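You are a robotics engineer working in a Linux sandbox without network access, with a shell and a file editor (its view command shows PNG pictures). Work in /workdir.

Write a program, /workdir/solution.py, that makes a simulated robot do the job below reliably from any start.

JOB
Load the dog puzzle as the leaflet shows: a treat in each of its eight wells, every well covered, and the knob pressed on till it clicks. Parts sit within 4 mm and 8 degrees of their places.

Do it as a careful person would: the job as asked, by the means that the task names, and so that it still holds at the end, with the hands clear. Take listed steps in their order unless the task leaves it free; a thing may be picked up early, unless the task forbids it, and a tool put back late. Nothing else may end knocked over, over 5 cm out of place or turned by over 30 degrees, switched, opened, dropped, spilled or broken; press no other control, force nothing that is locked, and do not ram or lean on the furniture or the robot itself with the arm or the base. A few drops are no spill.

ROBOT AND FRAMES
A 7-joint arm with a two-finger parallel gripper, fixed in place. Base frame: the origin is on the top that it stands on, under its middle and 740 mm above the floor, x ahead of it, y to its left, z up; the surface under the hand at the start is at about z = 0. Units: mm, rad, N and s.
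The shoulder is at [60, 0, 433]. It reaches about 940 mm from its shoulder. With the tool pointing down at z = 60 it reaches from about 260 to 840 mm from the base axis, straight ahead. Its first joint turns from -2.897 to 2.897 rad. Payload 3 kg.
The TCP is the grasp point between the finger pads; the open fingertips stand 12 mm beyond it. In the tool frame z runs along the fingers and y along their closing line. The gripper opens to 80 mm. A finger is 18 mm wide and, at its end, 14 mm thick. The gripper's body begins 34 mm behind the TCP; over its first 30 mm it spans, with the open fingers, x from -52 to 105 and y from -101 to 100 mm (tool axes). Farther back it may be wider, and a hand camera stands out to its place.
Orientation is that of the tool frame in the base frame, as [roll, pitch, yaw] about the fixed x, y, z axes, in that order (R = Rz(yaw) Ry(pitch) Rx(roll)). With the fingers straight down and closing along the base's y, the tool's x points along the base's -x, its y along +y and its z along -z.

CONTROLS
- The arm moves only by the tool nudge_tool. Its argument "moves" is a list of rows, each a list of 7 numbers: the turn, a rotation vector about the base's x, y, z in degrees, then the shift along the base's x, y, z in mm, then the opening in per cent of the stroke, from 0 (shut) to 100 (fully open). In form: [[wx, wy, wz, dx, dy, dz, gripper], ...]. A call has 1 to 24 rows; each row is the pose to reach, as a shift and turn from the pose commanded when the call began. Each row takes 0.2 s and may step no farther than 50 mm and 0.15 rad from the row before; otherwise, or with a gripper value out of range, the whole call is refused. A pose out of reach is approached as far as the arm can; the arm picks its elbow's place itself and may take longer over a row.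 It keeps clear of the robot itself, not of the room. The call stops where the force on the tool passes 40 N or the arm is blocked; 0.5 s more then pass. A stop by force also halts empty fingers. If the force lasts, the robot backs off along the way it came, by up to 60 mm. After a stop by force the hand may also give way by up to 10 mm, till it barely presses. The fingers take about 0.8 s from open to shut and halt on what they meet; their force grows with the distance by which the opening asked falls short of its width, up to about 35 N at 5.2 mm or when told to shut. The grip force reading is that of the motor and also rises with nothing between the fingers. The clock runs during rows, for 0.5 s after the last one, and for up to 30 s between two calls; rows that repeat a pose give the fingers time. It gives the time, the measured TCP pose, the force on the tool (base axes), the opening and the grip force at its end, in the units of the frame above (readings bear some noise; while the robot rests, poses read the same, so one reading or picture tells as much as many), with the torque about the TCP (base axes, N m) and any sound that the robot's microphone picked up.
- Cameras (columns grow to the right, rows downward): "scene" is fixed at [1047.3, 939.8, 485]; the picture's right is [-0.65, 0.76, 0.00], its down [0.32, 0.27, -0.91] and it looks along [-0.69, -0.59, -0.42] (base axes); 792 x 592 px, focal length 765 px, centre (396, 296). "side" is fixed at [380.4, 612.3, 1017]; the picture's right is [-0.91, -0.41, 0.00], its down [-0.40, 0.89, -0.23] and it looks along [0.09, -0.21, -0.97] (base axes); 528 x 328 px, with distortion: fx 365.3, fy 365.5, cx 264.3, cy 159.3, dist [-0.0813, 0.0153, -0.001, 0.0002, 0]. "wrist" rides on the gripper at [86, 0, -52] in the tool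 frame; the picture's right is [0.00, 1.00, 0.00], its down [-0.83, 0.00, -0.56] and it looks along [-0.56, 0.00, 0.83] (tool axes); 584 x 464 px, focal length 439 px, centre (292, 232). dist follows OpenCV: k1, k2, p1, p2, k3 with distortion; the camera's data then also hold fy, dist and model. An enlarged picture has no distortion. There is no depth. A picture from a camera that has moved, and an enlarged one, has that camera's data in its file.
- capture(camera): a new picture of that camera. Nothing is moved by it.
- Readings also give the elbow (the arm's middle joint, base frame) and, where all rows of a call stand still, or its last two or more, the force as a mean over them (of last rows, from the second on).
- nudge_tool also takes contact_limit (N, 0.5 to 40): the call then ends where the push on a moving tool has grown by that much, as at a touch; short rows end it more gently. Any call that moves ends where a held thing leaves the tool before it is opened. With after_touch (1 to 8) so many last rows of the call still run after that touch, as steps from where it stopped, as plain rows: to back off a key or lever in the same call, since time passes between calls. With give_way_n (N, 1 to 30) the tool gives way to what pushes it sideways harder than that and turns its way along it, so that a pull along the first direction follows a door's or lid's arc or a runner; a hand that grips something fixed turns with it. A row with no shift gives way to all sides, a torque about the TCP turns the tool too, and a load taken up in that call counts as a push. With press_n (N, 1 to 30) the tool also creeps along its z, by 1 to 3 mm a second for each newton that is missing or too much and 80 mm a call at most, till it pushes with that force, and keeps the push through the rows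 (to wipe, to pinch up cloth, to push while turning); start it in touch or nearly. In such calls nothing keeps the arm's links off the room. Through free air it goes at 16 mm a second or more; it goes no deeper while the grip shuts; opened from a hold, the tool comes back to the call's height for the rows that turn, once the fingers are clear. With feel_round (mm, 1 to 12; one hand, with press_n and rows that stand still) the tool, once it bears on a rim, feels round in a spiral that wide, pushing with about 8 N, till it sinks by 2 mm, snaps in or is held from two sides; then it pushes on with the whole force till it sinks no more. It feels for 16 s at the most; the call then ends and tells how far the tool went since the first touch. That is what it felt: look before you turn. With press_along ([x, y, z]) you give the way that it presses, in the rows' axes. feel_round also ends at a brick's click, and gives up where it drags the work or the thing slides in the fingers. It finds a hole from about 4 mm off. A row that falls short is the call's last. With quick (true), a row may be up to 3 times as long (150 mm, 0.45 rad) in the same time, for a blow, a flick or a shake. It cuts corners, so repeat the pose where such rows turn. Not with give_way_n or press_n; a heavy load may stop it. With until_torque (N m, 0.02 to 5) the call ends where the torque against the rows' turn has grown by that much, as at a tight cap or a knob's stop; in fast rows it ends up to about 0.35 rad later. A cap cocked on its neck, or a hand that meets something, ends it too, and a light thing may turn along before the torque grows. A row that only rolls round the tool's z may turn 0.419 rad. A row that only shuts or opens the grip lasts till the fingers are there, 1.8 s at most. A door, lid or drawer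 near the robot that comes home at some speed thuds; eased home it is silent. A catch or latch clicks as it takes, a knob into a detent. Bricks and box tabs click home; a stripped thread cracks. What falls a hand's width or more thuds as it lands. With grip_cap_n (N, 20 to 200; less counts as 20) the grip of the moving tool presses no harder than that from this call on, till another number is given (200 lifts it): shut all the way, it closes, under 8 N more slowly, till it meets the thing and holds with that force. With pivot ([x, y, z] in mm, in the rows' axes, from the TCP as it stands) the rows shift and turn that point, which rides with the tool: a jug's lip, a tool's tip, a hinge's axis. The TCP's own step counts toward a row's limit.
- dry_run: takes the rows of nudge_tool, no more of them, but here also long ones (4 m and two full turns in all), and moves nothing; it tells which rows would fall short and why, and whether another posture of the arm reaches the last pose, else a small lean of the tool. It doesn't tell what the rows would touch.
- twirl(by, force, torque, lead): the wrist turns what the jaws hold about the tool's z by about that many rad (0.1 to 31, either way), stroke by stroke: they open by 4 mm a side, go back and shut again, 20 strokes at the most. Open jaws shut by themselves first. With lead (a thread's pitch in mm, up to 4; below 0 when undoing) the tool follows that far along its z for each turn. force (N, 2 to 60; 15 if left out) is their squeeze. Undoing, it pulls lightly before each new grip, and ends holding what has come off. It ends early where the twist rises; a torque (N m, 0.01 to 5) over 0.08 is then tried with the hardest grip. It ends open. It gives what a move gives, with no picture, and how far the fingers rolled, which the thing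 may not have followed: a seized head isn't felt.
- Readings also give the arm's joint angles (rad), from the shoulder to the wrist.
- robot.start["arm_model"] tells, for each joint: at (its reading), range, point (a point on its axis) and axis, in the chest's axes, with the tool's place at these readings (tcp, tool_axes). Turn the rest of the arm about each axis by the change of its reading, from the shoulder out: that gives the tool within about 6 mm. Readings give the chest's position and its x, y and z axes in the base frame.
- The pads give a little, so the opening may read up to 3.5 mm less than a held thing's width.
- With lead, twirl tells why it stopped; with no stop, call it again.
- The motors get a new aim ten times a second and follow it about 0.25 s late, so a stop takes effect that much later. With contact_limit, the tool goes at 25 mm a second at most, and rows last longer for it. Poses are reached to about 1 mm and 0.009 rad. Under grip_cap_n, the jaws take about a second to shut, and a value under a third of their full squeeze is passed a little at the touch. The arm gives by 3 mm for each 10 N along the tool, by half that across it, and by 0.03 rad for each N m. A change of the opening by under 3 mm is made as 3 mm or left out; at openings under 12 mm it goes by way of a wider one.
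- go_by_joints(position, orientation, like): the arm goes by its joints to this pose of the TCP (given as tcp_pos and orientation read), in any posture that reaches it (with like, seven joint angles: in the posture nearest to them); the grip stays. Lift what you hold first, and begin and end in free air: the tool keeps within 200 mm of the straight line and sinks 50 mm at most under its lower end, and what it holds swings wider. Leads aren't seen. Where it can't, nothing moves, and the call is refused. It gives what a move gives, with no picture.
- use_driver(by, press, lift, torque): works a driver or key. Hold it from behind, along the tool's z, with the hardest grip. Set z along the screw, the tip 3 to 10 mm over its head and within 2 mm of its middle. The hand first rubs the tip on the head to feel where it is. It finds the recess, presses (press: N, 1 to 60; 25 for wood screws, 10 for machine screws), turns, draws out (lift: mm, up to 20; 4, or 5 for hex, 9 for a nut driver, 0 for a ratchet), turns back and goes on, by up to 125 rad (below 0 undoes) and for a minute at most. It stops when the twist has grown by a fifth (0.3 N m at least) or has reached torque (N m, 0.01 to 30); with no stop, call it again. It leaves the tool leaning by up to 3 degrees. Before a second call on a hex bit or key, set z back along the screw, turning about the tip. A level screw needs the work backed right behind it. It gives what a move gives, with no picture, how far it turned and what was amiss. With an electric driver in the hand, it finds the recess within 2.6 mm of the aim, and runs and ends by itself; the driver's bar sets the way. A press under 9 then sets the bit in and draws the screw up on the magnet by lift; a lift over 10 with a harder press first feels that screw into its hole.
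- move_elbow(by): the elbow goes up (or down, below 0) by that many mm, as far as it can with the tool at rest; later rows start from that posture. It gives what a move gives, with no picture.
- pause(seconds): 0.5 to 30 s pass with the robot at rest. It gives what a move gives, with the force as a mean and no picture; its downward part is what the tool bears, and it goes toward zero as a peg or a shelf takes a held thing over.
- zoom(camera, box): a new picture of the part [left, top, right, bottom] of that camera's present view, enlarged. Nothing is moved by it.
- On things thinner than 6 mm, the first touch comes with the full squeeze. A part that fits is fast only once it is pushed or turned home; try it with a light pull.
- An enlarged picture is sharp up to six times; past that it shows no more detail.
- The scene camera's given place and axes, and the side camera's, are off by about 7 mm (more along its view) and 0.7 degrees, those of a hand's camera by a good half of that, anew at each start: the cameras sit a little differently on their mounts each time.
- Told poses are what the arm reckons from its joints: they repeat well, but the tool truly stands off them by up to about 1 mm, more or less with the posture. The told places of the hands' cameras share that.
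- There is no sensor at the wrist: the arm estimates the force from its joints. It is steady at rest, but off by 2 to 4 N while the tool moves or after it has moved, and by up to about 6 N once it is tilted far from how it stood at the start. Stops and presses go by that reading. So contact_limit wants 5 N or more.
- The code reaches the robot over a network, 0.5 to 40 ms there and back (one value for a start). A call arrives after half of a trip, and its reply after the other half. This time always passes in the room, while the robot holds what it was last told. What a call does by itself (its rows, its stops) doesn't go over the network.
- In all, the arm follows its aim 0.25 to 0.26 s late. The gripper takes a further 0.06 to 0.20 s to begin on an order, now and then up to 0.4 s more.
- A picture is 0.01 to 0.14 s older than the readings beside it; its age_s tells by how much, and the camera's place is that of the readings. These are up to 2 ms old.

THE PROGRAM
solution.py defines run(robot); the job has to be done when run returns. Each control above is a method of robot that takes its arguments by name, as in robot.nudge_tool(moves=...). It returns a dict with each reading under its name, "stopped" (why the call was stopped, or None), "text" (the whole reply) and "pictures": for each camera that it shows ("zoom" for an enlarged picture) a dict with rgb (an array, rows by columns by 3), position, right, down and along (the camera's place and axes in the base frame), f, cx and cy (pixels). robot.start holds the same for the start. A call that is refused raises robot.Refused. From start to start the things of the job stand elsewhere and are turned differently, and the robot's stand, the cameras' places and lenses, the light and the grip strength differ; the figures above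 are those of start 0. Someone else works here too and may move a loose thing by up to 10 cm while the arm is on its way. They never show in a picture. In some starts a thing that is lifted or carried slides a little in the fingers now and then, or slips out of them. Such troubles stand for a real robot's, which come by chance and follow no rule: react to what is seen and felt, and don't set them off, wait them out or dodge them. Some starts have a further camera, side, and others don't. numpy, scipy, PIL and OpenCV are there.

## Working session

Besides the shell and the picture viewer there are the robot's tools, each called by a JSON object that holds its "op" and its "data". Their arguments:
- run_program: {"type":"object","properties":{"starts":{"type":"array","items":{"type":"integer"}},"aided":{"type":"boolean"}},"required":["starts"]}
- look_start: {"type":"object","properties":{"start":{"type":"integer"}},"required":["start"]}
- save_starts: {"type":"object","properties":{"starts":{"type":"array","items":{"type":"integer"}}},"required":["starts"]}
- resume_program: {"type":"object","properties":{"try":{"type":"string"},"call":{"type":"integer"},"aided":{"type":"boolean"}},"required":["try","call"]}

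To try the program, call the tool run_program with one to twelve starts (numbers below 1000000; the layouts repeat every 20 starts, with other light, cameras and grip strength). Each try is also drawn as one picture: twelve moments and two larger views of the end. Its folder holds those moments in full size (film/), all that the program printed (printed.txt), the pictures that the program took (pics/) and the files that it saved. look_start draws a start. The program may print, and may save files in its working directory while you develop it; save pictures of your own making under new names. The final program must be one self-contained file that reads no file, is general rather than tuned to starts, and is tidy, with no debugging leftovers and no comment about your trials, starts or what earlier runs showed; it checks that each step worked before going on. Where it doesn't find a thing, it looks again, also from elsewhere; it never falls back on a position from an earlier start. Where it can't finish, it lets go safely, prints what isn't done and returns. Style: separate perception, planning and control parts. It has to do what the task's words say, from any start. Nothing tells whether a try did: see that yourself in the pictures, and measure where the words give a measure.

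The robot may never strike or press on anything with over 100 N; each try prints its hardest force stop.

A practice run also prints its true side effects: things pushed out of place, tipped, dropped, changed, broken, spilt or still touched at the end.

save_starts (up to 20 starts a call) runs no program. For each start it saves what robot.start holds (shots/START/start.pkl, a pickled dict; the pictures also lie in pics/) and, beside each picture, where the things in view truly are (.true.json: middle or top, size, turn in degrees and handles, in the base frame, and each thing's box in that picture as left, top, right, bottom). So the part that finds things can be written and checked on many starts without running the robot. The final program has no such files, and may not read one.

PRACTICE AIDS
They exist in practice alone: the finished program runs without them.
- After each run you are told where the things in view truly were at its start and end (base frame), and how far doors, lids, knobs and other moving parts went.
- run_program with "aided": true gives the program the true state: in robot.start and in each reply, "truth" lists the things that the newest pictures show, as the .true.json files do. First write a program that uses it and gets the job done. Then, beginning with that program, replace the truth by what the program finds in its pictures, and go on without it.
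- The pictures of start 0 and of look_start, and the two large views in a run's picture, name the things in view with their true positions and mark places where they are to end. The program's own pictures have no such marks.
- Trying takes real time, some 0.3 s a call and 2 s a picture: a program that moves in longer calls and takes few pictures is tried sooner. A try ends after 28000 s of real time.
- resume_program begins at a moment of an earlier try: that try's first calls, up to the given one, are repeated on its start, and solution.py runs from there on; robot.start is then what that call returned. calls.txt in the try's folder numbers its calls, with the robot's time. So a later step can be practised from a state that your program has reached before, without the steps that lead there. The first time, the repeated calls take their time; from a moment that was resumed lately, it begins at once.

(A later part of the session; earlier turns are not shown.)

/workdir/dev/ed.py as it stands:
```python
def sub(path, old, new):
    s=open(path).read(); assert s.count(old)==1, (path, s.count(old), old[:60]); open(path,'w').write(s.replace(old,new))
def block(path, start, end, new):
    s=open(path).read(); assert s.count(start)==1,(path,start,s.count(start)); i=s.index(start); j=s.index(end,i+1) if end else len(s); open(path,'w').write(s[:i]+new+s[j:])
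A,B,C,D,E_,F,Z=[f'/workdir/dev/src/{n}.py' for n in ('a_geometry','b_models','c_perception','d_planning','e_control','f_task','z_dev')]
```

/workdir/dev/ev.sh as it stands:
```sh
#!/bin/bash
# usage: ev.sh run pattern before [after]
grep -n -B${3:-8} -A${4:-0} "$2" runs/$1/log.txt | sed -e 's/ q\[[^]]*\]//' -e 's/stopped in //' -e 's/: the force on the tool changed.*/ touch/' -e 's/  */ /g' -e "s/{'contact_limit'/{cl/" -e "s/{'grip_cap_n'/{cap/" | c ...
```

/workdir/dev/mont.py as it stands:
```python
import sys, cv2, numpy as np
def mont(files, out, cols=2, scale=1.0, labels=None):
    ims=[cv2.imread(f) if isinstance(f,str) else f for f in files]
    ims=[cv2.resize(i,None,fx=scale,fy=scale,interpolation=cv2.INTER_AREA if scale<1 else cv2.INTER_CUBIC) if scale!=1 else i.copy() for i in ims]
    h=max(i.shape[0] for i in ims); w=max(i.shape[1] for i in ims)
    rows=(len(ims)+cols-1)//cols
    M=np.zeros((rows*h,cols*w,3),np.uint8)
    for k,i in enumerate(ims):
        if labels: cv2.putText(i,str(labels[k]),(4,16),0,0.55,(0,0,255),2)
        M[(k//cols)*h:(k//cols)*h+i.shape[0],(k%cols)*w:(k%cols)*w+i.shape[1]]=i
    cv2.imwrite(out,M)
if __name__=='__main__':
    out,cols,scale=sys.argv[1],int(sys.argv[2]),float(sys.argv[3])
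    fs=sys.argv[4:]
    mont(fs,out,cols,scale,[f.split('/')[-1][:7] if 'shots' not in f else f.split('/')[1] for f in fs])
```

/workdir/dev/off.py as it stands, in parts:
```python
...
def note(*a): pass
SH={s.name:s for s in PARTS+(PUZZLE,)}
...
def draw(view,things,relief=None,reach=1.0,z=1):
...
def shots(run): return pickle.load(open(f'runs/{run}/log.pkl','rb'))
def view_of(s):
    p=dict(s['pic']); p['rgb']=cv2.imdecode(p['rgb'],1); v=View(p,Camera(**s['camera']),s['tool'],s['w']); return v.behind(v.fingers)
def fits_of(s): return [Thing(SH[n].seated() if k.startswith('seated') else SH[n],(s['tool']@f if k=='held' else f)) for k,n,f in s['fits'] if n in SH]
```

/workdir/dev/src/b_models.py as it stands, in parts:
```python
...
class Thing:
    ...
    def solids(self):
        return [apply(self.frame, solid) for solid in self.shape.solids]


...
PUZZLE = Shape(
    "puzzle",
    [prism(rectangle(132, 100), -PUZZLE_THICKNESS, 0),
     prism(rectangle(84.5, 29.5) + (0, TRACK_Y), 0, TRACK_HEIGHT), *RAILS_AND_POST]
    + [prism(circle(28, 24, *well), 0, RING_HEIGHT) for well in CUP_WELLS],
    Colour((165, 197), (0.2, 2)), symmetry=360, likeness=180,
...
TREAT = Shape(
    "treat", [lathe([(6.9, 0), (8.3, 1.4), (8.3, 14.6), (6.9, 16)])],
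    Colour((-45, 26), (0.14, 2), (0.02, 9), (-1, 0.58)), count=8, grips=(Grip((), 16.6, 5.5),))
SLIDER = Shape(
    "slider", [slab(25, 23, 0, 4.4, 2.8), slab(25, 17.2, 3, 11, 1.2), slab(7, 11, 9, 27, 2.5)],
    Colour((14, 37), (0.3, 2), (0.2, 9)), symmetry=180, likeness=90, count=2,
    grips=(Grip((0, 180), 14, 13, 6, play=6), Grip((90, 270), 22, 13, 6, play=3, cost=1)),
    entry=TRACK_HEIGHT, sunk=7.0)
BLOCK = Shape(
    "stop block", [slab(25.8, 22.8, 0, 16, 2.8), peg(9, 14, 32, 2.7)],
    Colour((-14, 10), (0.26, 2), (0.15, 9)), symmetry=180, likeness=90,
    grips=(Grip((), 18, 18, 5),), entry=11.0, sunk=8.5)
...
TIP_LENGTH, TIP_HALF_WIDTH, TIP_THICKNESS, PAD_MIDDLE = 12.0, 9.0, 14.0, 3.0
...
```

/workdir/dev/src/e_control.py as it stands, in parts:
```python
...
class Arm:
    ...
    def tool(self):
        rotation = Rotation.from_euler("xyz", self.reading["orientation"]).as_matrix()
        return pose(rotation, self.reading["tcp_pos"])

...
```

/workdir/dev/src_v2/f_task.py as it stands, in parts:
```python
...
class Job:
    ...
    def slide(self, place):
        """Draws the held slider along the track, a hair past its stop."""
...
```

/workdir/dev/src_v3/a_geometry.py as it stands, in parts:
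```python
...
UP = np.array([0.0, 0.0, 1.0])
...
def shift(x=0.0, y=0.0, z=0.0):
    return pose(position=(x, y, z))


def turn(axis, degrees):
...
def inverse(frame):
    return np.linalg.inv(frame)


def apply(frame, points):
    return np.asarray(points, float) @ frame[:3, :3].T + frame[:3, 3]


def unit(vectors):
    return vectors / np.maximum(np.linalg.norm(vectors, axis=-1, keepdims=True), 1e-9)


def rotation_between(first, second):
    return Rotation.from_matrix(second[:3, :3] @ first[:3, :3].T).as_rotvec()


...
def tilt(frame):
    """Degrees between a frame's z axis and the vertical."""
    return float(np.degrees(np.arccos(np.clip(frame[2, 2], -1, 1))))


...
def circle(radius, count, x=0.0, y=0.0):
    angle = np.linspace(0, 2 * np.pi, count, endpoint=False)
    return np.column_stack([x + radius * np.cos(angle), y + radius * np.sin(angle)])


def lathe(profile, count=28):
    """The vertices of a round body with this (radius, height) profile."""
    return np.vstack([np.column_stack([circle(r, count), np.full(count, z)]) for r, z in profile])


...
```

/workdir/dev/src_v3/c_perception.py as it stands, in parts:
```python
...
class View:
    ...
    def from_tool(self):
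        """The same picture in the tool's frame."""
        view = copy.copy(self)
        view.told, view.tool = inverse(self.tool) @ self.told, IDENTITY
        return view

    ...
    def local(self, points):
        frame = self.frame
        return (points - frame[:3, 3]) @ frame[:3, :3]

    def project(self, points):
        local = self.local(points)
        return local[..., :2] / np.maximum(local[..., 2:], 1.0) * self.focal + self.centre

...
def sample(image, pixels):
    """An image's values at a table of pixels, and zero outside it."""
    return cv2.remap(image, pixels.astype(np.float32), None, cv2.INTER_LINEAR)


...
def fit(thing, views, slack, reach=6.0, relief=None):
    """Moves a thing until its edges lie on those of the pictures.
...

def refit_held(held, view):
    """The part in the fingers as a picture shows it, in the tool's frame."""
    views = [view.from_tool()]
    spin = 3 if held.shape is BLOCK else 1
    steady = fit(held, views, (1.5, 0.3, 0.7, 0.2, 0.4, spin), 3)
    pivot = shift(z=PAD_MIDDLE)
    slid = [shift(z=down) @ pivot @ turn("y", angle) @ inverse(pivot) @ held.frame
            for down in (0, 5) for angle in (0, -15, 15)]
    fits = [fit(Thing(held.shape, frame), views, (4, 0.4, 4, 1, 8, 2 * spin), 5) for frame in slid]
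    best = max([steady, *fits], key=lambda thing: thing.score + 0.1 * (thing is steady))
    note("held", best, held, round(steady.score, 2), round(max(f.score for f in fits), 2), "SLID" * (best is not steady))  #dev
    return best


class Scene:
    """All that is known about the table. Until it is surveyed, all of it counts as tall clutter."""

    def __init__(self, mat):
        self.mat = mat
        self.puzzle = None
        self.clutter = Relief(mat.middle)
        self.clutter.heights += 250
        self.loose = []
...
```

```bash
cd /workdir && grep -H "^plan treat.* \(34\|26\)\(\.0\)\?$" runs/*/log.txt | cut -c1-170 | head; grep -c "^part treat.* t[5-9][0-9]\.\|^part treat.* t1[0-2][0-9]\." runs/02*/log.txt | grep -v ":0"; W=150 dev/ev.sh 022_start69 "does not sit" 16 0
```

```text
runs/021_start53/log.txt:2
runs/021_start54/log.txt:2
runs/021_start55/log.txt:2
runs/021_start58/log.txt:7
runs/022_start60/log.txt:2
runs/022_start63/log.txt:2
runs/022_start64/log.txt:5
runs/022_start69/log.txt:2
257-elbow [ 1.23 0.49 -0.52 2.9 0.36 -0.29 1. ] [ 1.23 0.49 -0.52 2.9 0.36 -0.29 1. ] None [ 0.3 -0.4 0.4]
258- view 42 (real 342)
259-held treat [ 1.9 0.1 10.9] h179.7 t160.1 sc 0.70 d[-0.9 0.1 0.3] r[-0. 0. 0.1] 0.7 0.71 
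260-puzzle puzzle [455.1 208.6 34.1] h-168.0 t0.1 sc 0.95 d[ 0.4 0.2 -0.1] r[ 0. -0. -0.]
261- mv t247 [372.3 124.8 62. ] e[ 0.4 -0.1 -0.6] 0.2 F[-1.0, -1.9, -1.1] w16.1/5.0 
262- view 43 (real 345)
263-held treat [ 0.9 0. 11.7] h179.7 t159.9 sc 0.62 d[-1. -0.1 0.8] r[-0. 0.1 0. ] 0.62 0.67 
264-puzzle puzzle [455. 208.6 34.2] h-167.9 t0.1 sc 0.91 d[-0.1 0. 0. ] r[ 0. -0. 0.1]
265- mv t248 [371.3 125.5 61. ] e[0.1 0.2 0.3] 0.4 F[-1.6, -2.4, -0.7] w16.1/4.9 
266- mv t250 [371.3 125.5 56. ] e[0.3 0.6 0.1] 0.4 F[-1.4, -2.0, -0.1] w16.1/4.8 {cl: 7.0} 
267-gap [0.3 0.6 0.1]
268- mv t251 [371.3 125.5 56. ] e[ 0.1 0.3 -0.1] 0.3 F[-1.3, -2.1, -0.3] w27.0/0.1 
269- mv t252 [371.3 125.5 136. ] e[ 0.2 -0.5 0.1] 0.2 F[-1.7, -1.7, -0.6] w27.0/0.1 
270- view 44 (real 351)
271-puzzle puzzle [454.7 208.7 34. ] h-167.9 t0.1 sc 0.96 d[-0.3 0. -0.2] r[ 0. 0. -0.]
272-well 0.17 0.0
273:MISHAP the treat 7 does not sit right
```

```bash
cd /workdir && cat > /tmp/v.py <<'EOF'
exec(open('dev/off.py').read())
import re
def crops(run,name):
    L=open(f'runs/{run}/log.txt').read().splitlines(); S=shots(run)
    i=max(i for i,l in enumerate(L) if l.startswith('plan '+name)); ks=[]
    for l in L[i:]:
        if l.startswith('held') or l.startswith('well') or l.startswith('gap'): print(l[:100])
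        if ' view ' in l: ks.append(int(l.split()[1]))
        if l.startswith('well'): break
    print(L[i][:130])
    out=[]
    for k in ks[-3:]:
        v=view_of(S[k]); im=draw(v,[t for t in fits_of(S[k]) if t.shape is TREAT],z=1)
        out.append(im[100:,110:470])
    return np.hstack(out)
cv2.imwrite('dev/img/p.png',np.vstack([crops('022_start69','treat 7'),crops('022_start67','treat 6'),crops('022_start63','treat 7')]))
EOF
python3 /tmp/v.py; grep -h "^well" runs/02[12]*/log.txt | sort -k2 -n | head -12 | tr '\n' ';'
```

```text
held treat [ 1.9  0.1 10.9] h179.7 t160.1 sc 0.70 d[-0.9  0.1  0.3] r[-0.   0.   0.1] 0.7 0.71 
held treat [ 0.9  0.  11.7] h179.7 t159.9 sc 0.62 d[-1.  -0.1  0.8] r[-0.   0.1  0. ] 0.62 0.67 
gap [0.3 0.6 0.1]
well 0.17 0.0
plan treat 7 [798. 347.   9.] cost 11.7/20.1  [ 25. 815.  19. -25.  -9. -18.] [ 22. 337.  56. -55. -16. -11.] 26.6
held treat [ 2.  -0.4 10.1] h42.1 t160.1 sc 0.49 d[-0.2 -0.4  0.2] r[ 0.   0.  -0.1] 0.49 0.53 
held treat [-3.3 -0.4 15.8] h45.5 t146.7 sc 0.54 d[-5.4 -0.1  5.7] r[ 0.1 13.4 -0. ] 0.36 0.54 SLID
gap [ 0.1 -0.  -0.1]
well 0.31 0.0
plan treat 6 [193. 208.   9.] cost 5.8/13.4  [ 57. 248.  19. 168.   4.  20.] [ 66. 574.  56. 154.   9.  18.] 26.6
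held treat [ 2.   0.1 10.7] h-151.8 t159.8 sc 0.56 d[-1.   0.1  0.6] r[-0.   0.1  0.1] 0.56 0.61 
held treat [ 0.3  0.2 11.3] h-151.8 t159.7 sc 0.64 d[-1.7  0.   0.6] r[-0.   0.1  0. ] 0.64 0.67 
gap [-0.2  0.1  0.4]
well 0.5 0.0
plan treat 7 [788. 377.   8.] cost 7.7/16.1  [ 27. 819.  18.   3.   1. -20.] [ 25. 333.  56. -43. -14. -14.] 34.6
well 0.0 0.0;well 0.0 0.0;well 0.0 0.0;well 0.0 0.0;well 0.0 0.0;well 0.0 0.0;well 0.0 0.0;well 0.0 0.0;well 0.0 0.0;well 0.0 0.0;well 0.0 0.0;well 0.0 0.0;
```

View /workdir/dev/img/p.png

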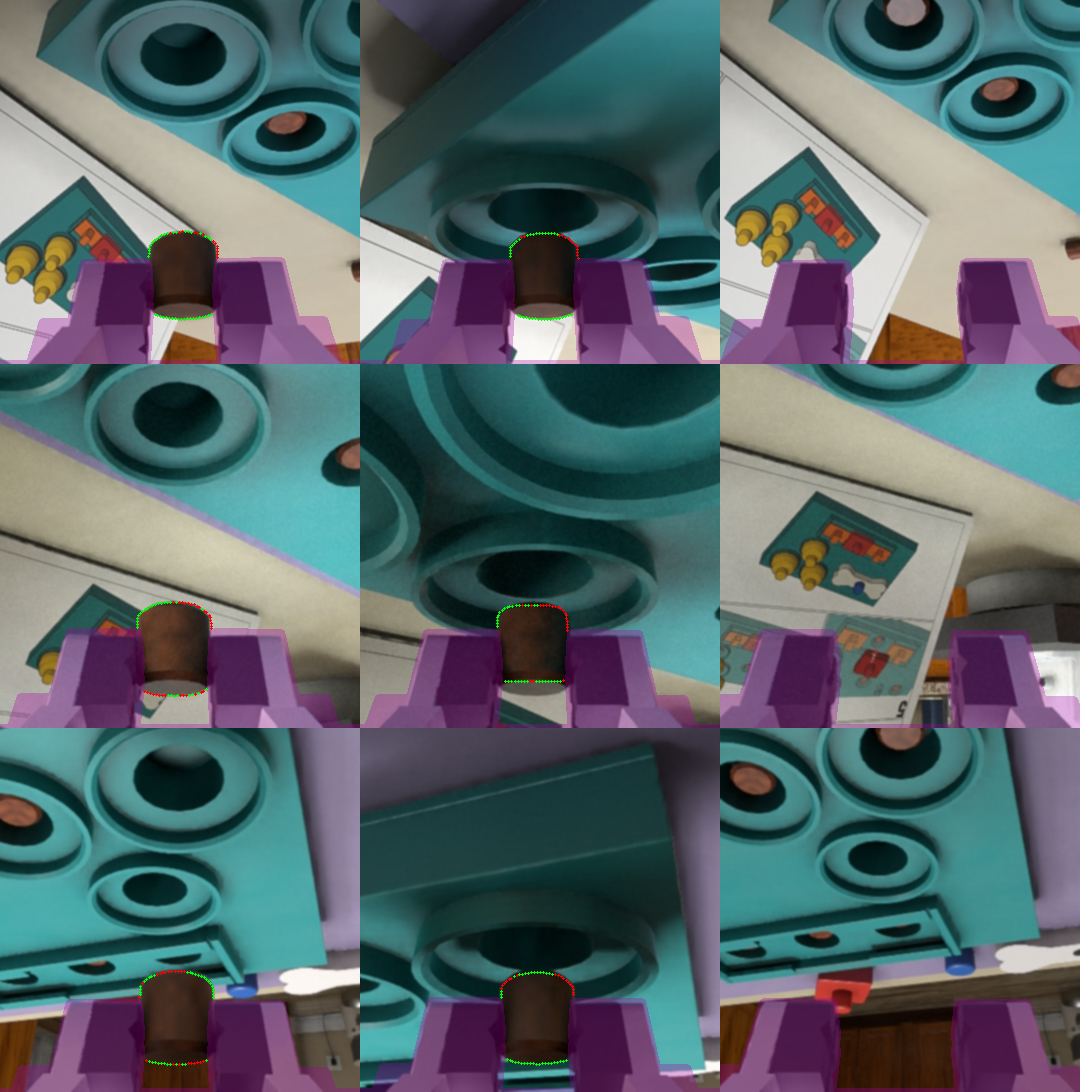

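```bash
cd /workdir && grep -H SLID runs/01[2-8]*/log.txt runs/02*/log.txt | sed -e 's#runs/##' -e 's#/log.txt:held##' -e 's/  */ /g' | cut -c1-135
```

```text
013_start40 treat [-1.2 -0.2 14. ] h-88.7 t157.0 sc 0.78 d[-0.2 -0.2 4.4] r[ 0.1 -13.2 0.1] 0.65 0.78 SLID
013_start40 treat [-1.1 0.7 9.5] h0.0 t118.3 sc 0.86 d[-2. 0.7 2.5] r[-0.2 8.1 -0.9] 0.55 0.86 SLID
013_start44 treat [-1.1 -0.2 12.6] h179.5 t162.0 sc 0.88 d[-1.1 -0.2 1.2] r[ -0.1 -18.2 -0.2] 0.75 0.88 SLID
013_start44 treat [-1.6 -0.2 11.4] h153.6 t166.5 sc 0.88 d[-2.6 -0.2 1.8] r[ 0. -23.4 0.1] 0.76 0.88 SLID
013_start46 treat [-2.9 -0. 11.4] h-94.6 t156.6 sc 0.69 d[-2.8 -0. 2. ] r[ -0.3 -23.3 -0.1] 0.55 0.69 SLID
013_start46 treat [-2.5 0.3 10.7] h-143.8 t154.6 sc 0.76 d[-2.6 0.3 1.1] r[ -0.1 -25.6 -0. ] 0.61 0.76 SLID
013_start46 treat [-0. 0.2 10.1] h151.3 t164.7 sc 0.80 d[ 0.6 0. -0.1] r[ -0. -15.3 0. ] 0.68 0.8 SLID
013_start46 treat [-0.6 0.1 10.4] h-169.7 t162.8 sc 0.89 d[-0.7 0.1 0.5] r[ 0. -17.3 0. ] 0.75 0.89 SLID
013_start46 bone [-0. -0.1 15.4] h-0.1 t179.1 sc 0.86 d[-0.3 -0.1 7.2] r[ 0.1 1. -0.1] 0.73 0.86 SLID
013_start52 treat [-1. 0.1 12.6] h-128.6 t161.0 sc 0.83 d[-0.9 0.1 3.2] r[ 0. -19.1 -0. ] 0.7 0.83 SLID
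017_start45 treat [-2.5 -0.3 12.4] h-153.0 t154.2 sc 0.79 d[ 3. -0.3 0.8] r[ 0.2 16.2 0.8] 0.33 0.79 SLID
017_start51 treat [ 0.2 -0.5 11.8] h-125.9 t150.2 sc 0.76 d[-3.2 -0.5 2.2] r[ 0.2 3.8 -0.3] 0.66 0.76 SLID
017_start51 treat [-0. -0.2 10.1] h-0.3 t123.9 sc 0.88 d[-1.3 -0.2 3.3] r[-0. 13.6 -0.4] 0.61 0.88 SLID
018_start49 treat [-0.8 -0.1 15.5] h-177.6 t143.7 sc 0.41 d[-4.3 0.3 4. ] r[-0.1 10.3 0.3] 0.26 0.41 SLID
018_start50 treat [-10. -0.4 11.7] h-0.6 t129.9 sc 0.64 d[-5.2 -0. 1.8] r[ 0.2 -22.1 0.5] 0.45 0.64 SLID
018_start50 slider [-2.8 0.1 13.4] h-90.3 t146.9 sc 0.80 d[3. 0.1 1.8] r[-0. 1.8 -0.3] 0.7 0.8 SLID
018_start58 treat [7.8 0.3 2. ] h-126.0 t166.0 sc 0.65 d[ 8.6 0.1 -7.6] r[ -0.1 -14.1 -0. ] 0.49 0.65 SLID
018_start58 treat [-1.4 -0. 10.4] h-126.9 t177.4 sc 0.90 d[-9.2 -0.3 8.4] r[ 0. 11.4 -0. ] 0.48 0.9 SLID
018_start58 treat [-0. -0.1 12. ] h-179.9 t153.3 sc 0.66 d[-2.8 -0.1 1.7] r[-0.1 0.9 0.3] 0.56 0.66 SLID
021_start58 treat [-4.1 -0. 11.1] h-0.1 t53.4 sc 0.81 d[-0.9 -0. 2.5] r[-0. 16.7 0. ] 0.67 0.81 SLID
022_start60 treat [-5.2 0.1 10.6] h0.5 t126.3 sc 0.85 d[-1.4 0.1 2.7] r[-0. 16.5 0.3] 0.61 0.85 SLID
022_start62 slider [-1.8 0.4 17.6] h15.7 t136.5 sc 0.41 d[0.3 0.4 4.7] r[ -3.4 -15.7 11.7] 0.12 0.41 SLID
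022_start62 slider [ 1.4 1. 12.4] h20.7 t143.7 sc 0.92 d[ 3.2 0.6 -5.1] r[-2. 7. 5.2] 0.58 0.92 SLID
022_start65 treat [-2.3 0.4 11.9] h-170.3 t169.9 sc 0.56 d[-2.2 0.1 1.3] r[-0.2 0.1 -0. ] 0.43 0.56 SLID
022_start65 treat [-0.5 0.1 9.3] h-142.9 t146.8 sc 0.72 d[ 5.7 0.1 -1.8] r[0.3 8.6 1.5] 0.41 0.72 SLID
022_start67 treat [-3.3 -0.4 15.8] h45.5 t146.7 sc 0.54 d[-5.4 -0.1 5.7] r[ 0.1 13.4 -0. ] 0.36 0.54 SLID
022_start67 treat [-5.3 0.2 10.3] h-87.6 t155.6 sc 0.69 d[-0.3 0.2 1.2] r[ 0.1 17.5 -0.1] 0.45 0.69 SLID
022_start69 treat [-6. -0.1 12.8] h-0.0 t58.2 sc 0.85 d[-2.5 -0.1 5.3] r[-0.1 17.9 -0.1] 0.59 0.85 SLID
022_start69 bone [ 0.2 -0. 15.2] h-179.9 t179.6 sc 0.73 d[ 0.1 -0. 7.2] r[-0. 0.4 0.1] 0.33 0.73 SLID
```

```bash
cd /workdir && cat > /tmp/v.py <<'EOF'
exec(open('dev/off.py').read())
out=[]
for run in ['022_start60','022_start61','022_start64','022_start68']:
    S=shots(run); ks=[k for k,s in enumerate(S) if s['held'] and s['held'][0]=='treat' and not (S[k-1]['held'])]
    row=[]
    for k in ks[1:7]:
        s=S[k]; v=view_of(s); t=Thing(TREAT,s['tool']@s['held'][1])
        z=3; im=cv2.resize((255*(v.smooth[...,::-1]/255)**0.6).astype(np.uint8),None,fx=z,fy=z,interpolation=cv2.INTER_CUBIC).copy()
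        px=v.project(t.solids[0]); h=cv2.convexHull(px.astype(np.float32))[:,0]
        for p in h: cv2.circle(im,tuple(np.rint((p+.5)*z-.5).astype(int).tolist()),1,(0,255,0),-1)
        c=v.project(t.middle).astype(int); y=min(c[1],464-56); row.append(im[z*(y-56):z*(y+56),z*(c[0]-48):z*(c[0]+48)])
    out.append(np.hstack(row))
cv2.imwrite('dev/img/p.png',np.vstack(out))
EOF
python3 /tmp/v.py
```

```text
(no output)
```

View /workdir/dev/img/p.png

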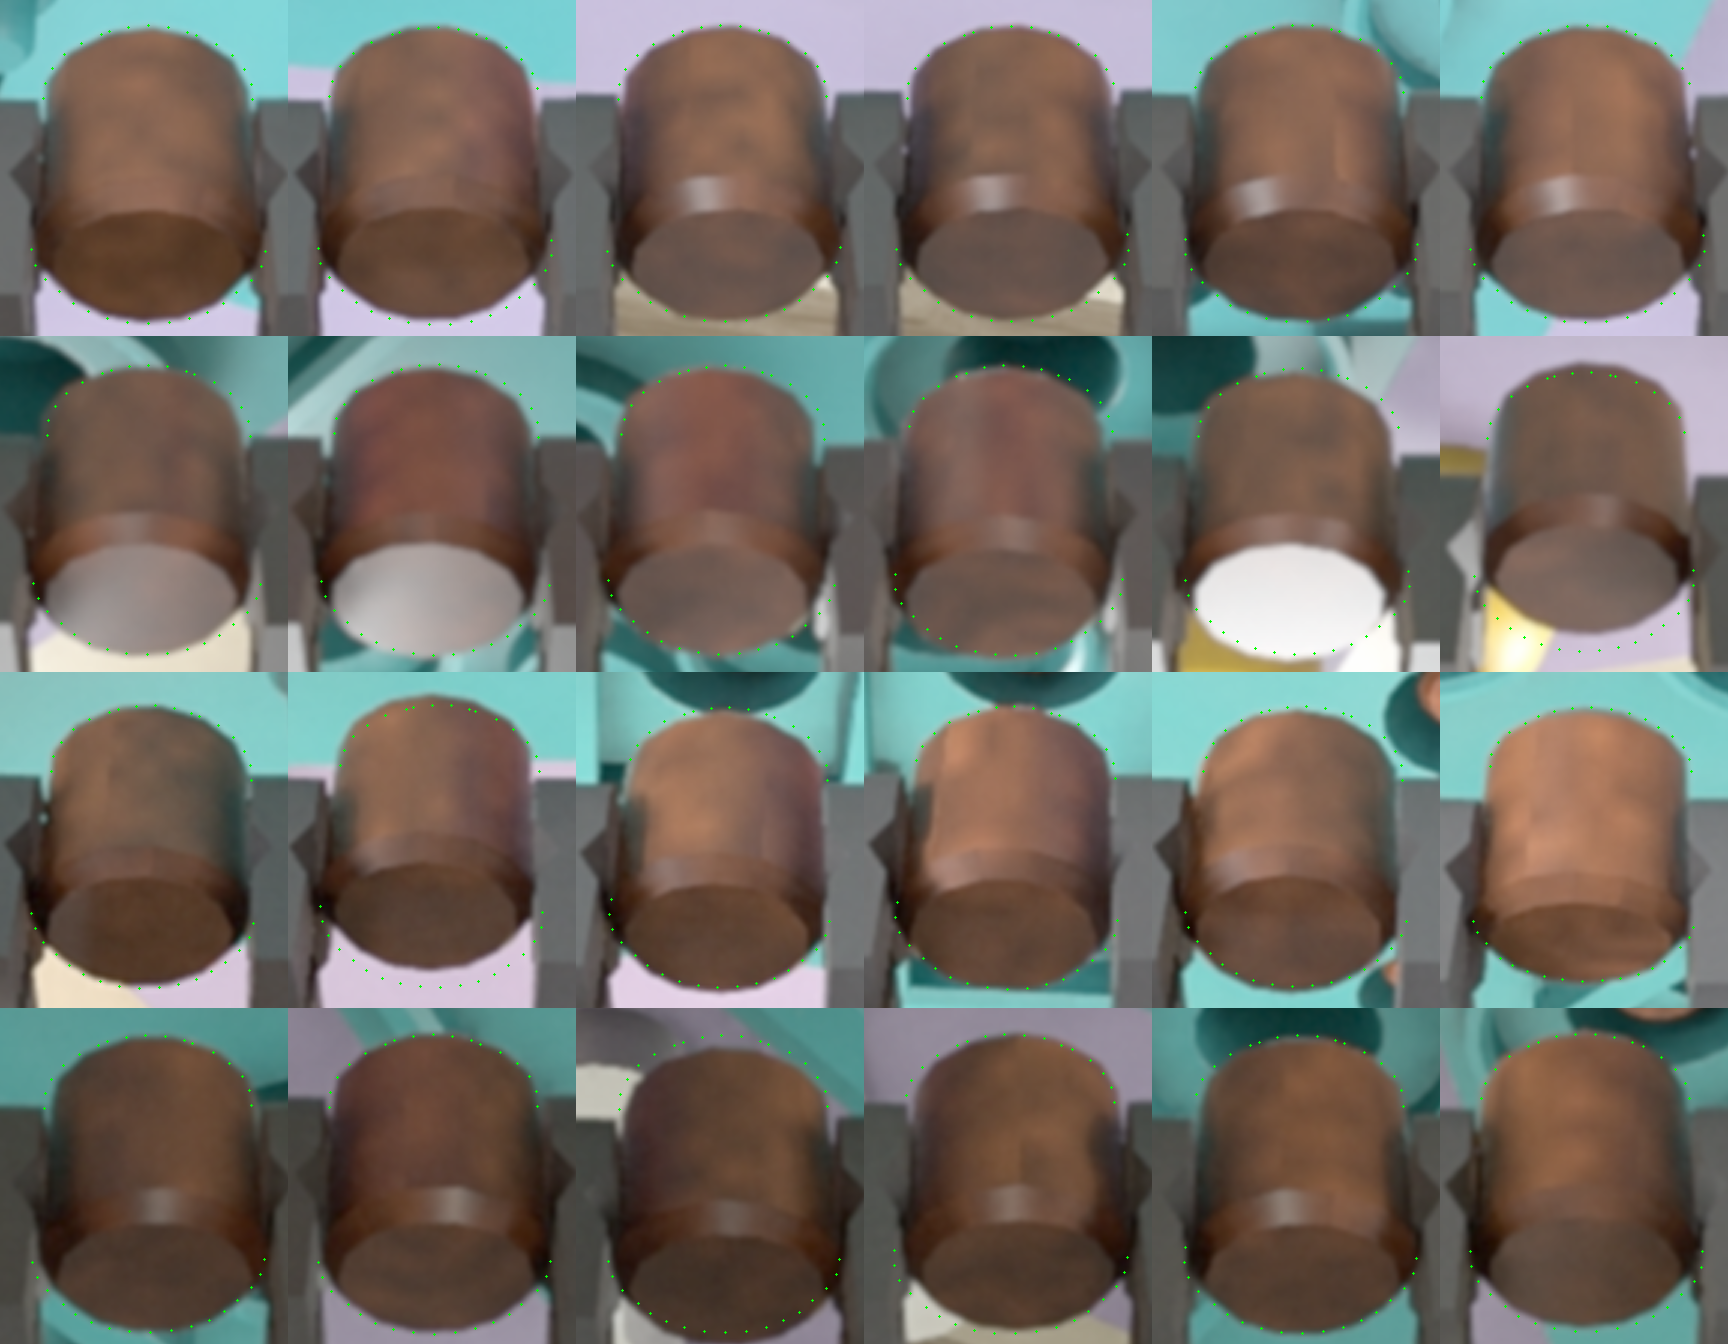

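```bash
cd /workdir && cat > /tmp/t.py <<'EOF'
exec(open('dev/off.py').read())
from multiprocessing import Pool
def data(run):
    S=shots(run); return [(view_of(s).from_tool(),s['held'][1]) for k,s in enumerate(S) if s['held'] and s['held'][0]=='treat' and not S[k-1]['held']]
D=sum((data(f'022_start{n}') for n in range(60,70)),[])
def ev(p):
    R,r,c=p; sh=replace(TREAT,solids=[lathe([(r,0),(R,c),(R,16-c),(r,16)])]); out=[]
    for v,f in D:
        t=fit(Thing(sh,f),[v],(0.7,0.5,0.5,0.2,0.4,1),3); d=t.middle-Thing(sh,f).middle
        out.append([t.score,d@(-.6,0,.8)])
    return p,np.mean(out,0).round(3).tolist(),np.percentile(np.array(out)[:,0],10).round(2)
with Pool(2) as P:
    for r in P.map(ev,[(8.3,6.9,1.4),(8.2,6.9,1.4),(8.2,6.7,2),(8.2,6.5,2),(8.1,6.7,2),(8.2,6.7,2.5),(8.2,6.9,2.5),(8.1,6.9,2),(8.0,6.7,2),(8.3,6.7,2.5)]): print(r)
EOF
python3 /tmp/t.py
```

```text
((8.3, 6.9, 1.4), [0.782, 0.321], np.float64(0.6))
((8.2, 6.9, 1.4), [0.785, 0.218], np.float64(0.61))
((8.2, 6.7, 2), [0.772, -0.41], np.float64(0.61))
((8.2, 6.5, 2), [0.755, -0.769], np.float64(0.6))
((8.1, 6.7, 2), [0.765, -0.44], np.float64(0.6))
((8.2, 6.7, 2.5), [0.748, -0.468], np.float64(0.58))
((8.2, 6.9, 2.5), [0.756, -0.046], np.float64(0.58))
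((8.1, 6.9, 2), [0.766, -0.028], np.float64(0.61))
((8.0, 6.7, 2), [0.756, -0.469], np.float64(0.59))
((8.3, 6.7, 2.5), [0.756, -0.454], np.float64(0.57))
```

```bash
cd /workdir && cat > /tmp/e6.py <<'EOF'
exec(open('/workdir/dev/ed.py').read())
block(C,'def refit_held','class Scene','''def refit_held(held, view):
    """The part in the fingers as a picture shows it, in the tool's frame.

    One picture tells little of how far off a small part is, so that rests on how it can slide.
    """
    views, sinking = [view.from_tool()], unit(-view.tool[2, :3] * (1, 0, 1))
    spin = {BLOCK: 3, SLIDER: 2}.get(held.shape, 1)
    play = 0.3 if held.shape is TREAT else 1.0
    steady = fit(held, views, (1.5 * play, 0.3, 0.7 * play, 0.2, 0.4, spin), 3)
    pivot = shift(z=PAD_MIDDLE)
    slid = [shift(*down * sinking) @ pivot @ turn("y", angle) @ inverse(pivot) @ held.frame
            for down in (0, 3.5, 7) for angle in (0, -15, 15)]
    fits = [fit(Thing(held.shape, frame), views, (3 * play, 0.4, 3 * play, 1, 8, 2 * spin), 5)
            for frame in slid]
    best = max([steady, *fits], key=lambda thing: thing.score + 0.13 * (thing is steady))
    note("held", best, held, round(steady.score, 2), round(max(f.score for f in fits), 2), "SLID" * (best is not steady))  #dev
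    return best


''')
sub(B,'[lathe([(6.9, 0), (8.3, 1.4), (8.3, 14.6), (6.9, 16)])]','[lathe([(6.9, 0), (8.25, 1.5), (8.25, 14.5), (6.9, 16)])]')
EOF
python3 /tmp/e6.py; cat > dev/t_held.py <<'EOF'
exec(open('dev/off.py').read())
from multiprocessing import Pool
def work(run):
    S=shots(run); out=[]; sim=[]
    for k,s in enumerate(S):
        if not s['held'] or 'held' not in [a for a,_,_ in s['fits']]: continue
        if not S[k-1]['held']: first=cur=Thing(SH[s['held'][0]],s['held'][1]); fresh=True
        v=view_of(s); t=refit_held(cur,v)
        if t.score>.4: cur=t
        d=cur.middle-first.middle; r=np.degrees(rotation_between(first.frame,cur.frame))
        out.append((cur.shape.name,np.linalg.norm(d),abs(r[1]),f'{run} {k} {cur.shape.name} t{tilt(s["tool"]@first.frame):.0f} d{d} r{r} {t.score:.2f}'))
        if fresh and k%2:
            for up,ang in ((7,0),(3,0),(0,14)):
                p=shift(z=3); g=p@turn('y',ang)@inverse(p)@shift(*up*unit(s['tool'][2,:3]*(1,0,1)))@cur.frame
                u=refit_held(Thing(cur.shape,g),v); sim.append((cur.shape.name,up,np.linalg.norm(u.middle-cur.middle),abs(np.degrees(rotation_between(u.frame,cur.frame))[1])))
        fresh=False
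    return out,sim
runs=[d[5:] for a in sys.argv[1:] for d in sorted(glob.glob(f'runs/{a}_*'))]
with Pool(2) as P: R=P.map(work,runs)
O=sum((r[0] for r in R),[]); M=sum((r[1] for r in R),[])
for n in SH:
    v=np.array([o[1:3] for o in O if o[0]==n])
    if len(v): print(n,len(v),np.percentile(v[:,0],[50,90,100]),*[(u,np.percentile([m[2] for m in M if m[:2]==(n,u)],[50,90]),np.percentile([m[3] for m in M if m[:2]==(n,u)],[50,90])) for u in (7,3,0)])
for o in O:
    if o[1]>2.5 or o[2]>5: print(o[3])
EOF
python3 dev/t_held.py 021 022 | sed 's/array//g'
```

```text
cup 109 [0.5 0.8 1.1] (7, ([0.2, 0.5]), ([0.7, 1.7])) (3, ([0.4, 0.8]), ([0.1, 0.2])) (0, ([0.4, 0.6]), ([1.1, 1.7]))
stop block 32 [0.6 0.8 0.9] (7, ([0.1, 0.1]), ([0.5, 0.7])) (3, ([0.4, 0.4]), ([0. , 0.1])) (0, ([0., 0.]), ([0.3, 0.3]))Traceback (most recent call last):
  File "/workdir/dev/t_held.py", line 23, in <module>
    if len(v): print(n,len(v),np.percentile(v[:,0],[50,90,100]),*[(u,np.percentile([m[2] for m in M if m[:2]==(n,u)],[50,90]),np.percentile([m[3] for m in M if m[:2]==(n,u)],[50,90])) for u in (7,3,0)])
                                                                     ~~~~~~~~~~~~~^^^^^^^^^^^^^^^^^^^^^^^^^^^^^^^^^^^^^^^^^^^
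    return _quantile_unchecked(
        a, q, axis, out, overwrite_input, method, keepdims, weights)
    return _ureduce(a,
                    func=_quantile_ureduce_func,
    ...<5 lines>...
                    overwrite_input=overwrite_input,
                    method=method)
    r = func(a, **kwargs)
    result = _quantile(arr,
                       quantiles=q,
    ...<2 lines>...
                       out=out,
                       weights=wgt)
    slices_having_nans = np.isnan(arr[-1, ...])
                                  ~~~^^^^^^^^^
IndexError: index -1 is out of bounds for axis 0 with size 0
```

```bash
cd /workdir && sed -i 's/if fresh and k%2:/if fresh and (k%3==0 or cur.shape is not TREAT):/' dev/t_held.py && python3 dev/t_held.py 021 022 2>&1 | sed 's/array//g' | tail -50
```

```text
cup 109 [0.5 0.8 1.1] (7, ([0.2, 0.5]), ([0.7, 1.7])) (3, ([0.4, 0.9]), ([0.1, 0.2])) (0, ([0.4, 0.6]), ([1. , 1.7]))
stop block 32 [0.6 0.8 0.9] (7, ([0.1, 0.5]), ([1.3, 3.3])) (3, ([0.4, 1. ]), ([0.1, 0.3])) (0, ([0.1, 0.4]), ([0.6, 2.1]))
slider 73 [0.7 2.5 3.5] (7, ([0.2, 0.9]), ([0.8, 3.9])) (3, ([0.6, 1. ]), ([0.2, 0.3])) (0, ([0.2, 0.9]), ([0.9, 3.9]))
bone 32 [0.3 2.4 7.4] (7, ([0.7, 1.1]), ([1.1, 1.7])) (3, ([0.6, 0.7]), ([0.4, 0.5])) (0, ([1.3, 2.1]), ([2. , 5.3]))
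knob 34 [0.6 1.  1.2] (7, ([0.3, 1.2]), ([1.9, 5.1])) (3, ([0.8, 3.3]), ([0.1, 0.2])) (0, ([0.3, 0.8]), ([ 2.4, 10.1]))
treat 267 [0.4 0.7 6.6] (7, ([0.3, 1. ]), ([ 2.9, 11.4])) (3, ([0.6, 2.6]), ([2.4, 7.2])) (0, ([0.6, 1.2]), ([ 3.1, 13.9]))
021_start58 38 treat t0 d[-3.1  0.3  1.2] r[-0.1  2.3  0.3] 0.67
021_start58 42 treat t162 d[-0.8  0.   2.4] r[-0. 16.  0.] 0.81
021_start59 100 bone t0 d[0.2 0.1 2.5] r[-0.  -0.4  0.2] 0.84
021_start59 101 bone t0 d[0.4 0.1 2.9] r[ 0.  -0.4  0.2] 0.86
022_start60 47 treat t18 d[-1.1  0.1  2.5] r[-0.  15.9  0.3] 0.85
022_start60 66 slider t1 d[ 2.7 -0.1  0.9] r[0.  0.8 0.1] 0.71
022_start65 47 treat t0 d[2.4 0.1 0.4] r[ 0.4 18.   0.6] 0.68
022_start65 48 treat t8 d[ 2.5 -0.   0.2] r[ 0.4 18.1  0.7] 0.57
022_start66 52 slider t1 d[ 1.3 -0.1  2.8] r[ 0.  -0.2  0.2] 0.85
022_start66 53 slider t1 d[ 1.1 -0.2  2.7] r[ 0.  -0.5 -0. ] 0.89
022_start66 54 slider t1 d[ 1.2 -0.4  3.2] r[ 0.1 -0.8  0.1] 0.87
022_start66 55 slider t1 d[ 1.1 -0.2  2.9] r[ 0.1 -1.  -0. ] 0.90
022_start66 62 slider t1 d[-2.4  0.   0.6] r[ 0.   0.1 -0.1] 0.79
022_start66 64 slider t1 d[-2.8 -0.3  0.8] r[0.  0.1 0. ] 0.80
022_start66 65 slider t1 d[-2.5 -0.2  0.7] r[0.  0.1 0.1] 0.72
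022_start67 47 treat t0 d[0.9 0.1 0.5] r[-0.1 14.7 -0. ] 0.69
022_start67 48 treat t17 d[-0.8  0.  -2.2] r[ 0.3 -9.  -0.3] 0.58
022_start69 57 treat t156 d[-3.2 -0.1  5.7] r[ 0.  16.5  0.6] 0.82
022_start69 102 bone t0 d[ 0.1 -0.   7.3] r[-0.   0.6  0.1] 0.73
022_start69 103 bone t1 d[ 0.2 -0.1  7.4] r[-0.   0.5  0. ] 0.59
```

```bash
cd /workdir && cat > /tmp/v.py <<'EOF'
exec(open('dev/off.py').read())
row=[]
for run,k in [('022_start60',47),('021_start58',42),('022_start69',57),('022_start65',47),('022_start67',47)]:
    s=shots(run)[k]; v=view_of(s); h=Thing(TREAT,s['held'][1]); n=refit_held(h,v)
    z=3; im=cv2.resize((255*(v.smooth[...,::-1]/255)**0.6).astype(np.uint8),None,fx=z,fy=z,interpolation=cv2.INTER_CUBIC).copy()
    for t,c in ((h,(0,255,0)),(n,(0,0,255))):
        P=apply(s['tool'],t.solids[0]); px=v.project(P); hull=cv2.convexHull(px.astype(np.float32))[:,0]
        e=v.frame[:3,3]; end=px[:28] if np.linalg.norm(P[:28].mean(0)-e)<np.linalg.norm(P[-28:].mean(0)-e) else px[-28:]
        for p in np.vstack([hull,end]): cv2.circle(im,tuple(np.rint((p+.5)*z-.5).astype(int).tolist()),1,c,-1)
    c=v.project(apply(s['tool'],h.middle)).astype(int); y=min(c[1],464-66); row.append(im[z*(y-66):z*(y+66),z*(c[0]-54):z*(c[0]+54)])
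cv2.imwrite('dev/img/p.png',np.hstack(row))
EOF
python3 /tmp/v.py
```

```text
(no output)
```

View /workdir/dev/img/p.png

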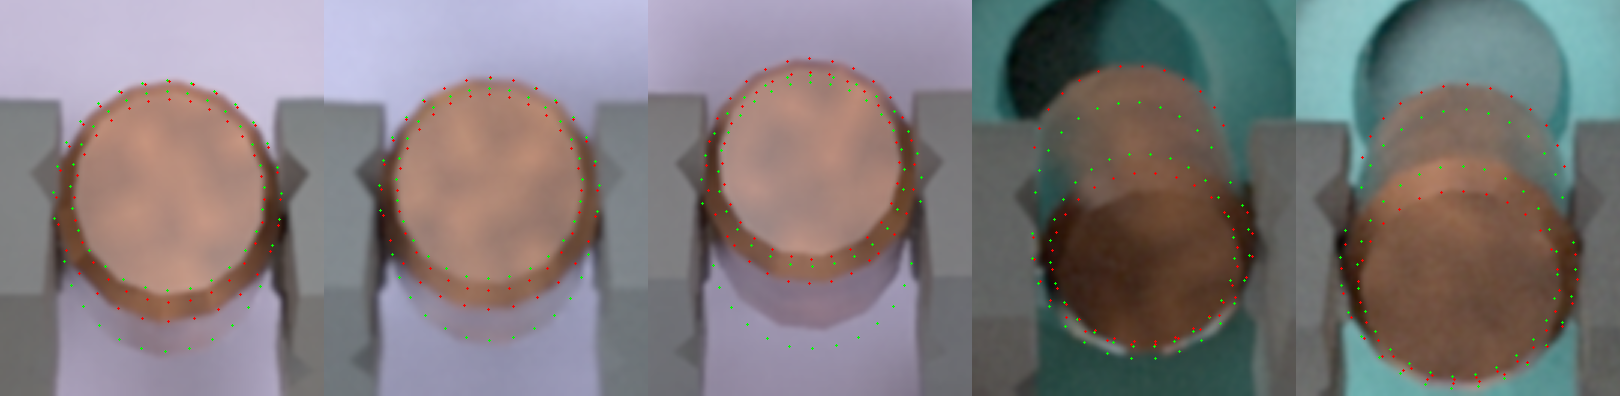

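```bash
cd /workdir && grep -h "^well" runs/01[78]*/log.txt runs/02[12]*/log.txt | awk '{print $2}' | sort -n | uniq -c | head -12 | tr '\n' ';'; cat > /tmp/t.py <<'EOF'
exec(open('dev/off.py').read())
R=[]
for run in ['022_start60','022_start61','022_start64','022_start68','022_start63']:
    S=shots(run)
    for k,s in enumerate(S):
        f=[f for key,n,f in s['fits'] if key=='puzzle']
        if not f or k>55: continue
        v=view_of(s); F=f[0]; r=PUZZLE.rims[:232]; eye=apply(inverse(F),v.frame[:3,3])
        out=np.cross(UP,r[:,3:]); a=((eye-r[:,:3])*out).sum(1); ang=np.degrees(np.arctan2(a,eye[2]))
        for i in np.flatnonzero(ang>9)[::3]:
            foot=r[i,:3]-26*UP; P=apply(F,[foot+d*out[i] for d in np.arange(-6,3,.1)]); px=v.project(P)
            if v.local(P[0])[2]<40 or sample(v.free,px[None]).min()<1 or np.linalg.norm(px[0]-px[-1])<12: continue
            c=sample(v.smooth,px[None])[0]; g=np.linalg.norm(c[10:]-c[:-10],axis=1); j=g.argmax()
            if g[j]>15 and 0<j<len(g)-1: R.append((ang[i],-6+.1*(j+5)))
R=np.array(R)
for lo in range(9,50,4):
    m=(R[:,0]>=lo)&(R[:,0]<lo+4)
    if m.sum()>3: print(lo+2,m.sum(),np.percentile(R[m,1],[10,25,50,75,90]))
EOF
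python3 /tmp/t.py
```

```text
    418 0.0;      1 0.17;      1 0.31;      1 0.35;      1 0.44;      2 0.46;      3 0.5;      1 0.52;      1 0.54;      1 0.55;      3 0.56;     12 0.57;11 33 [-4.9 -4.8 -4.7 -4.7 -2. ]
15 98 [-2.1 -0.6 -0.5 -0.3 -0.3]
19 130 [-1.  -0.9 -0.8 -0.7 -0.6]
23 34 [-0.9 -0.8 -0.7 -0.6 -0.5]
27 44 [-4.5 -3.8 -1.1 -1.  -0.8]
31 16 [-2.6 -2.5 -1.9 -1.3 -1.2]
35 34 [-2.9 -1.5 -1.4 -1.3 -1.3]
```

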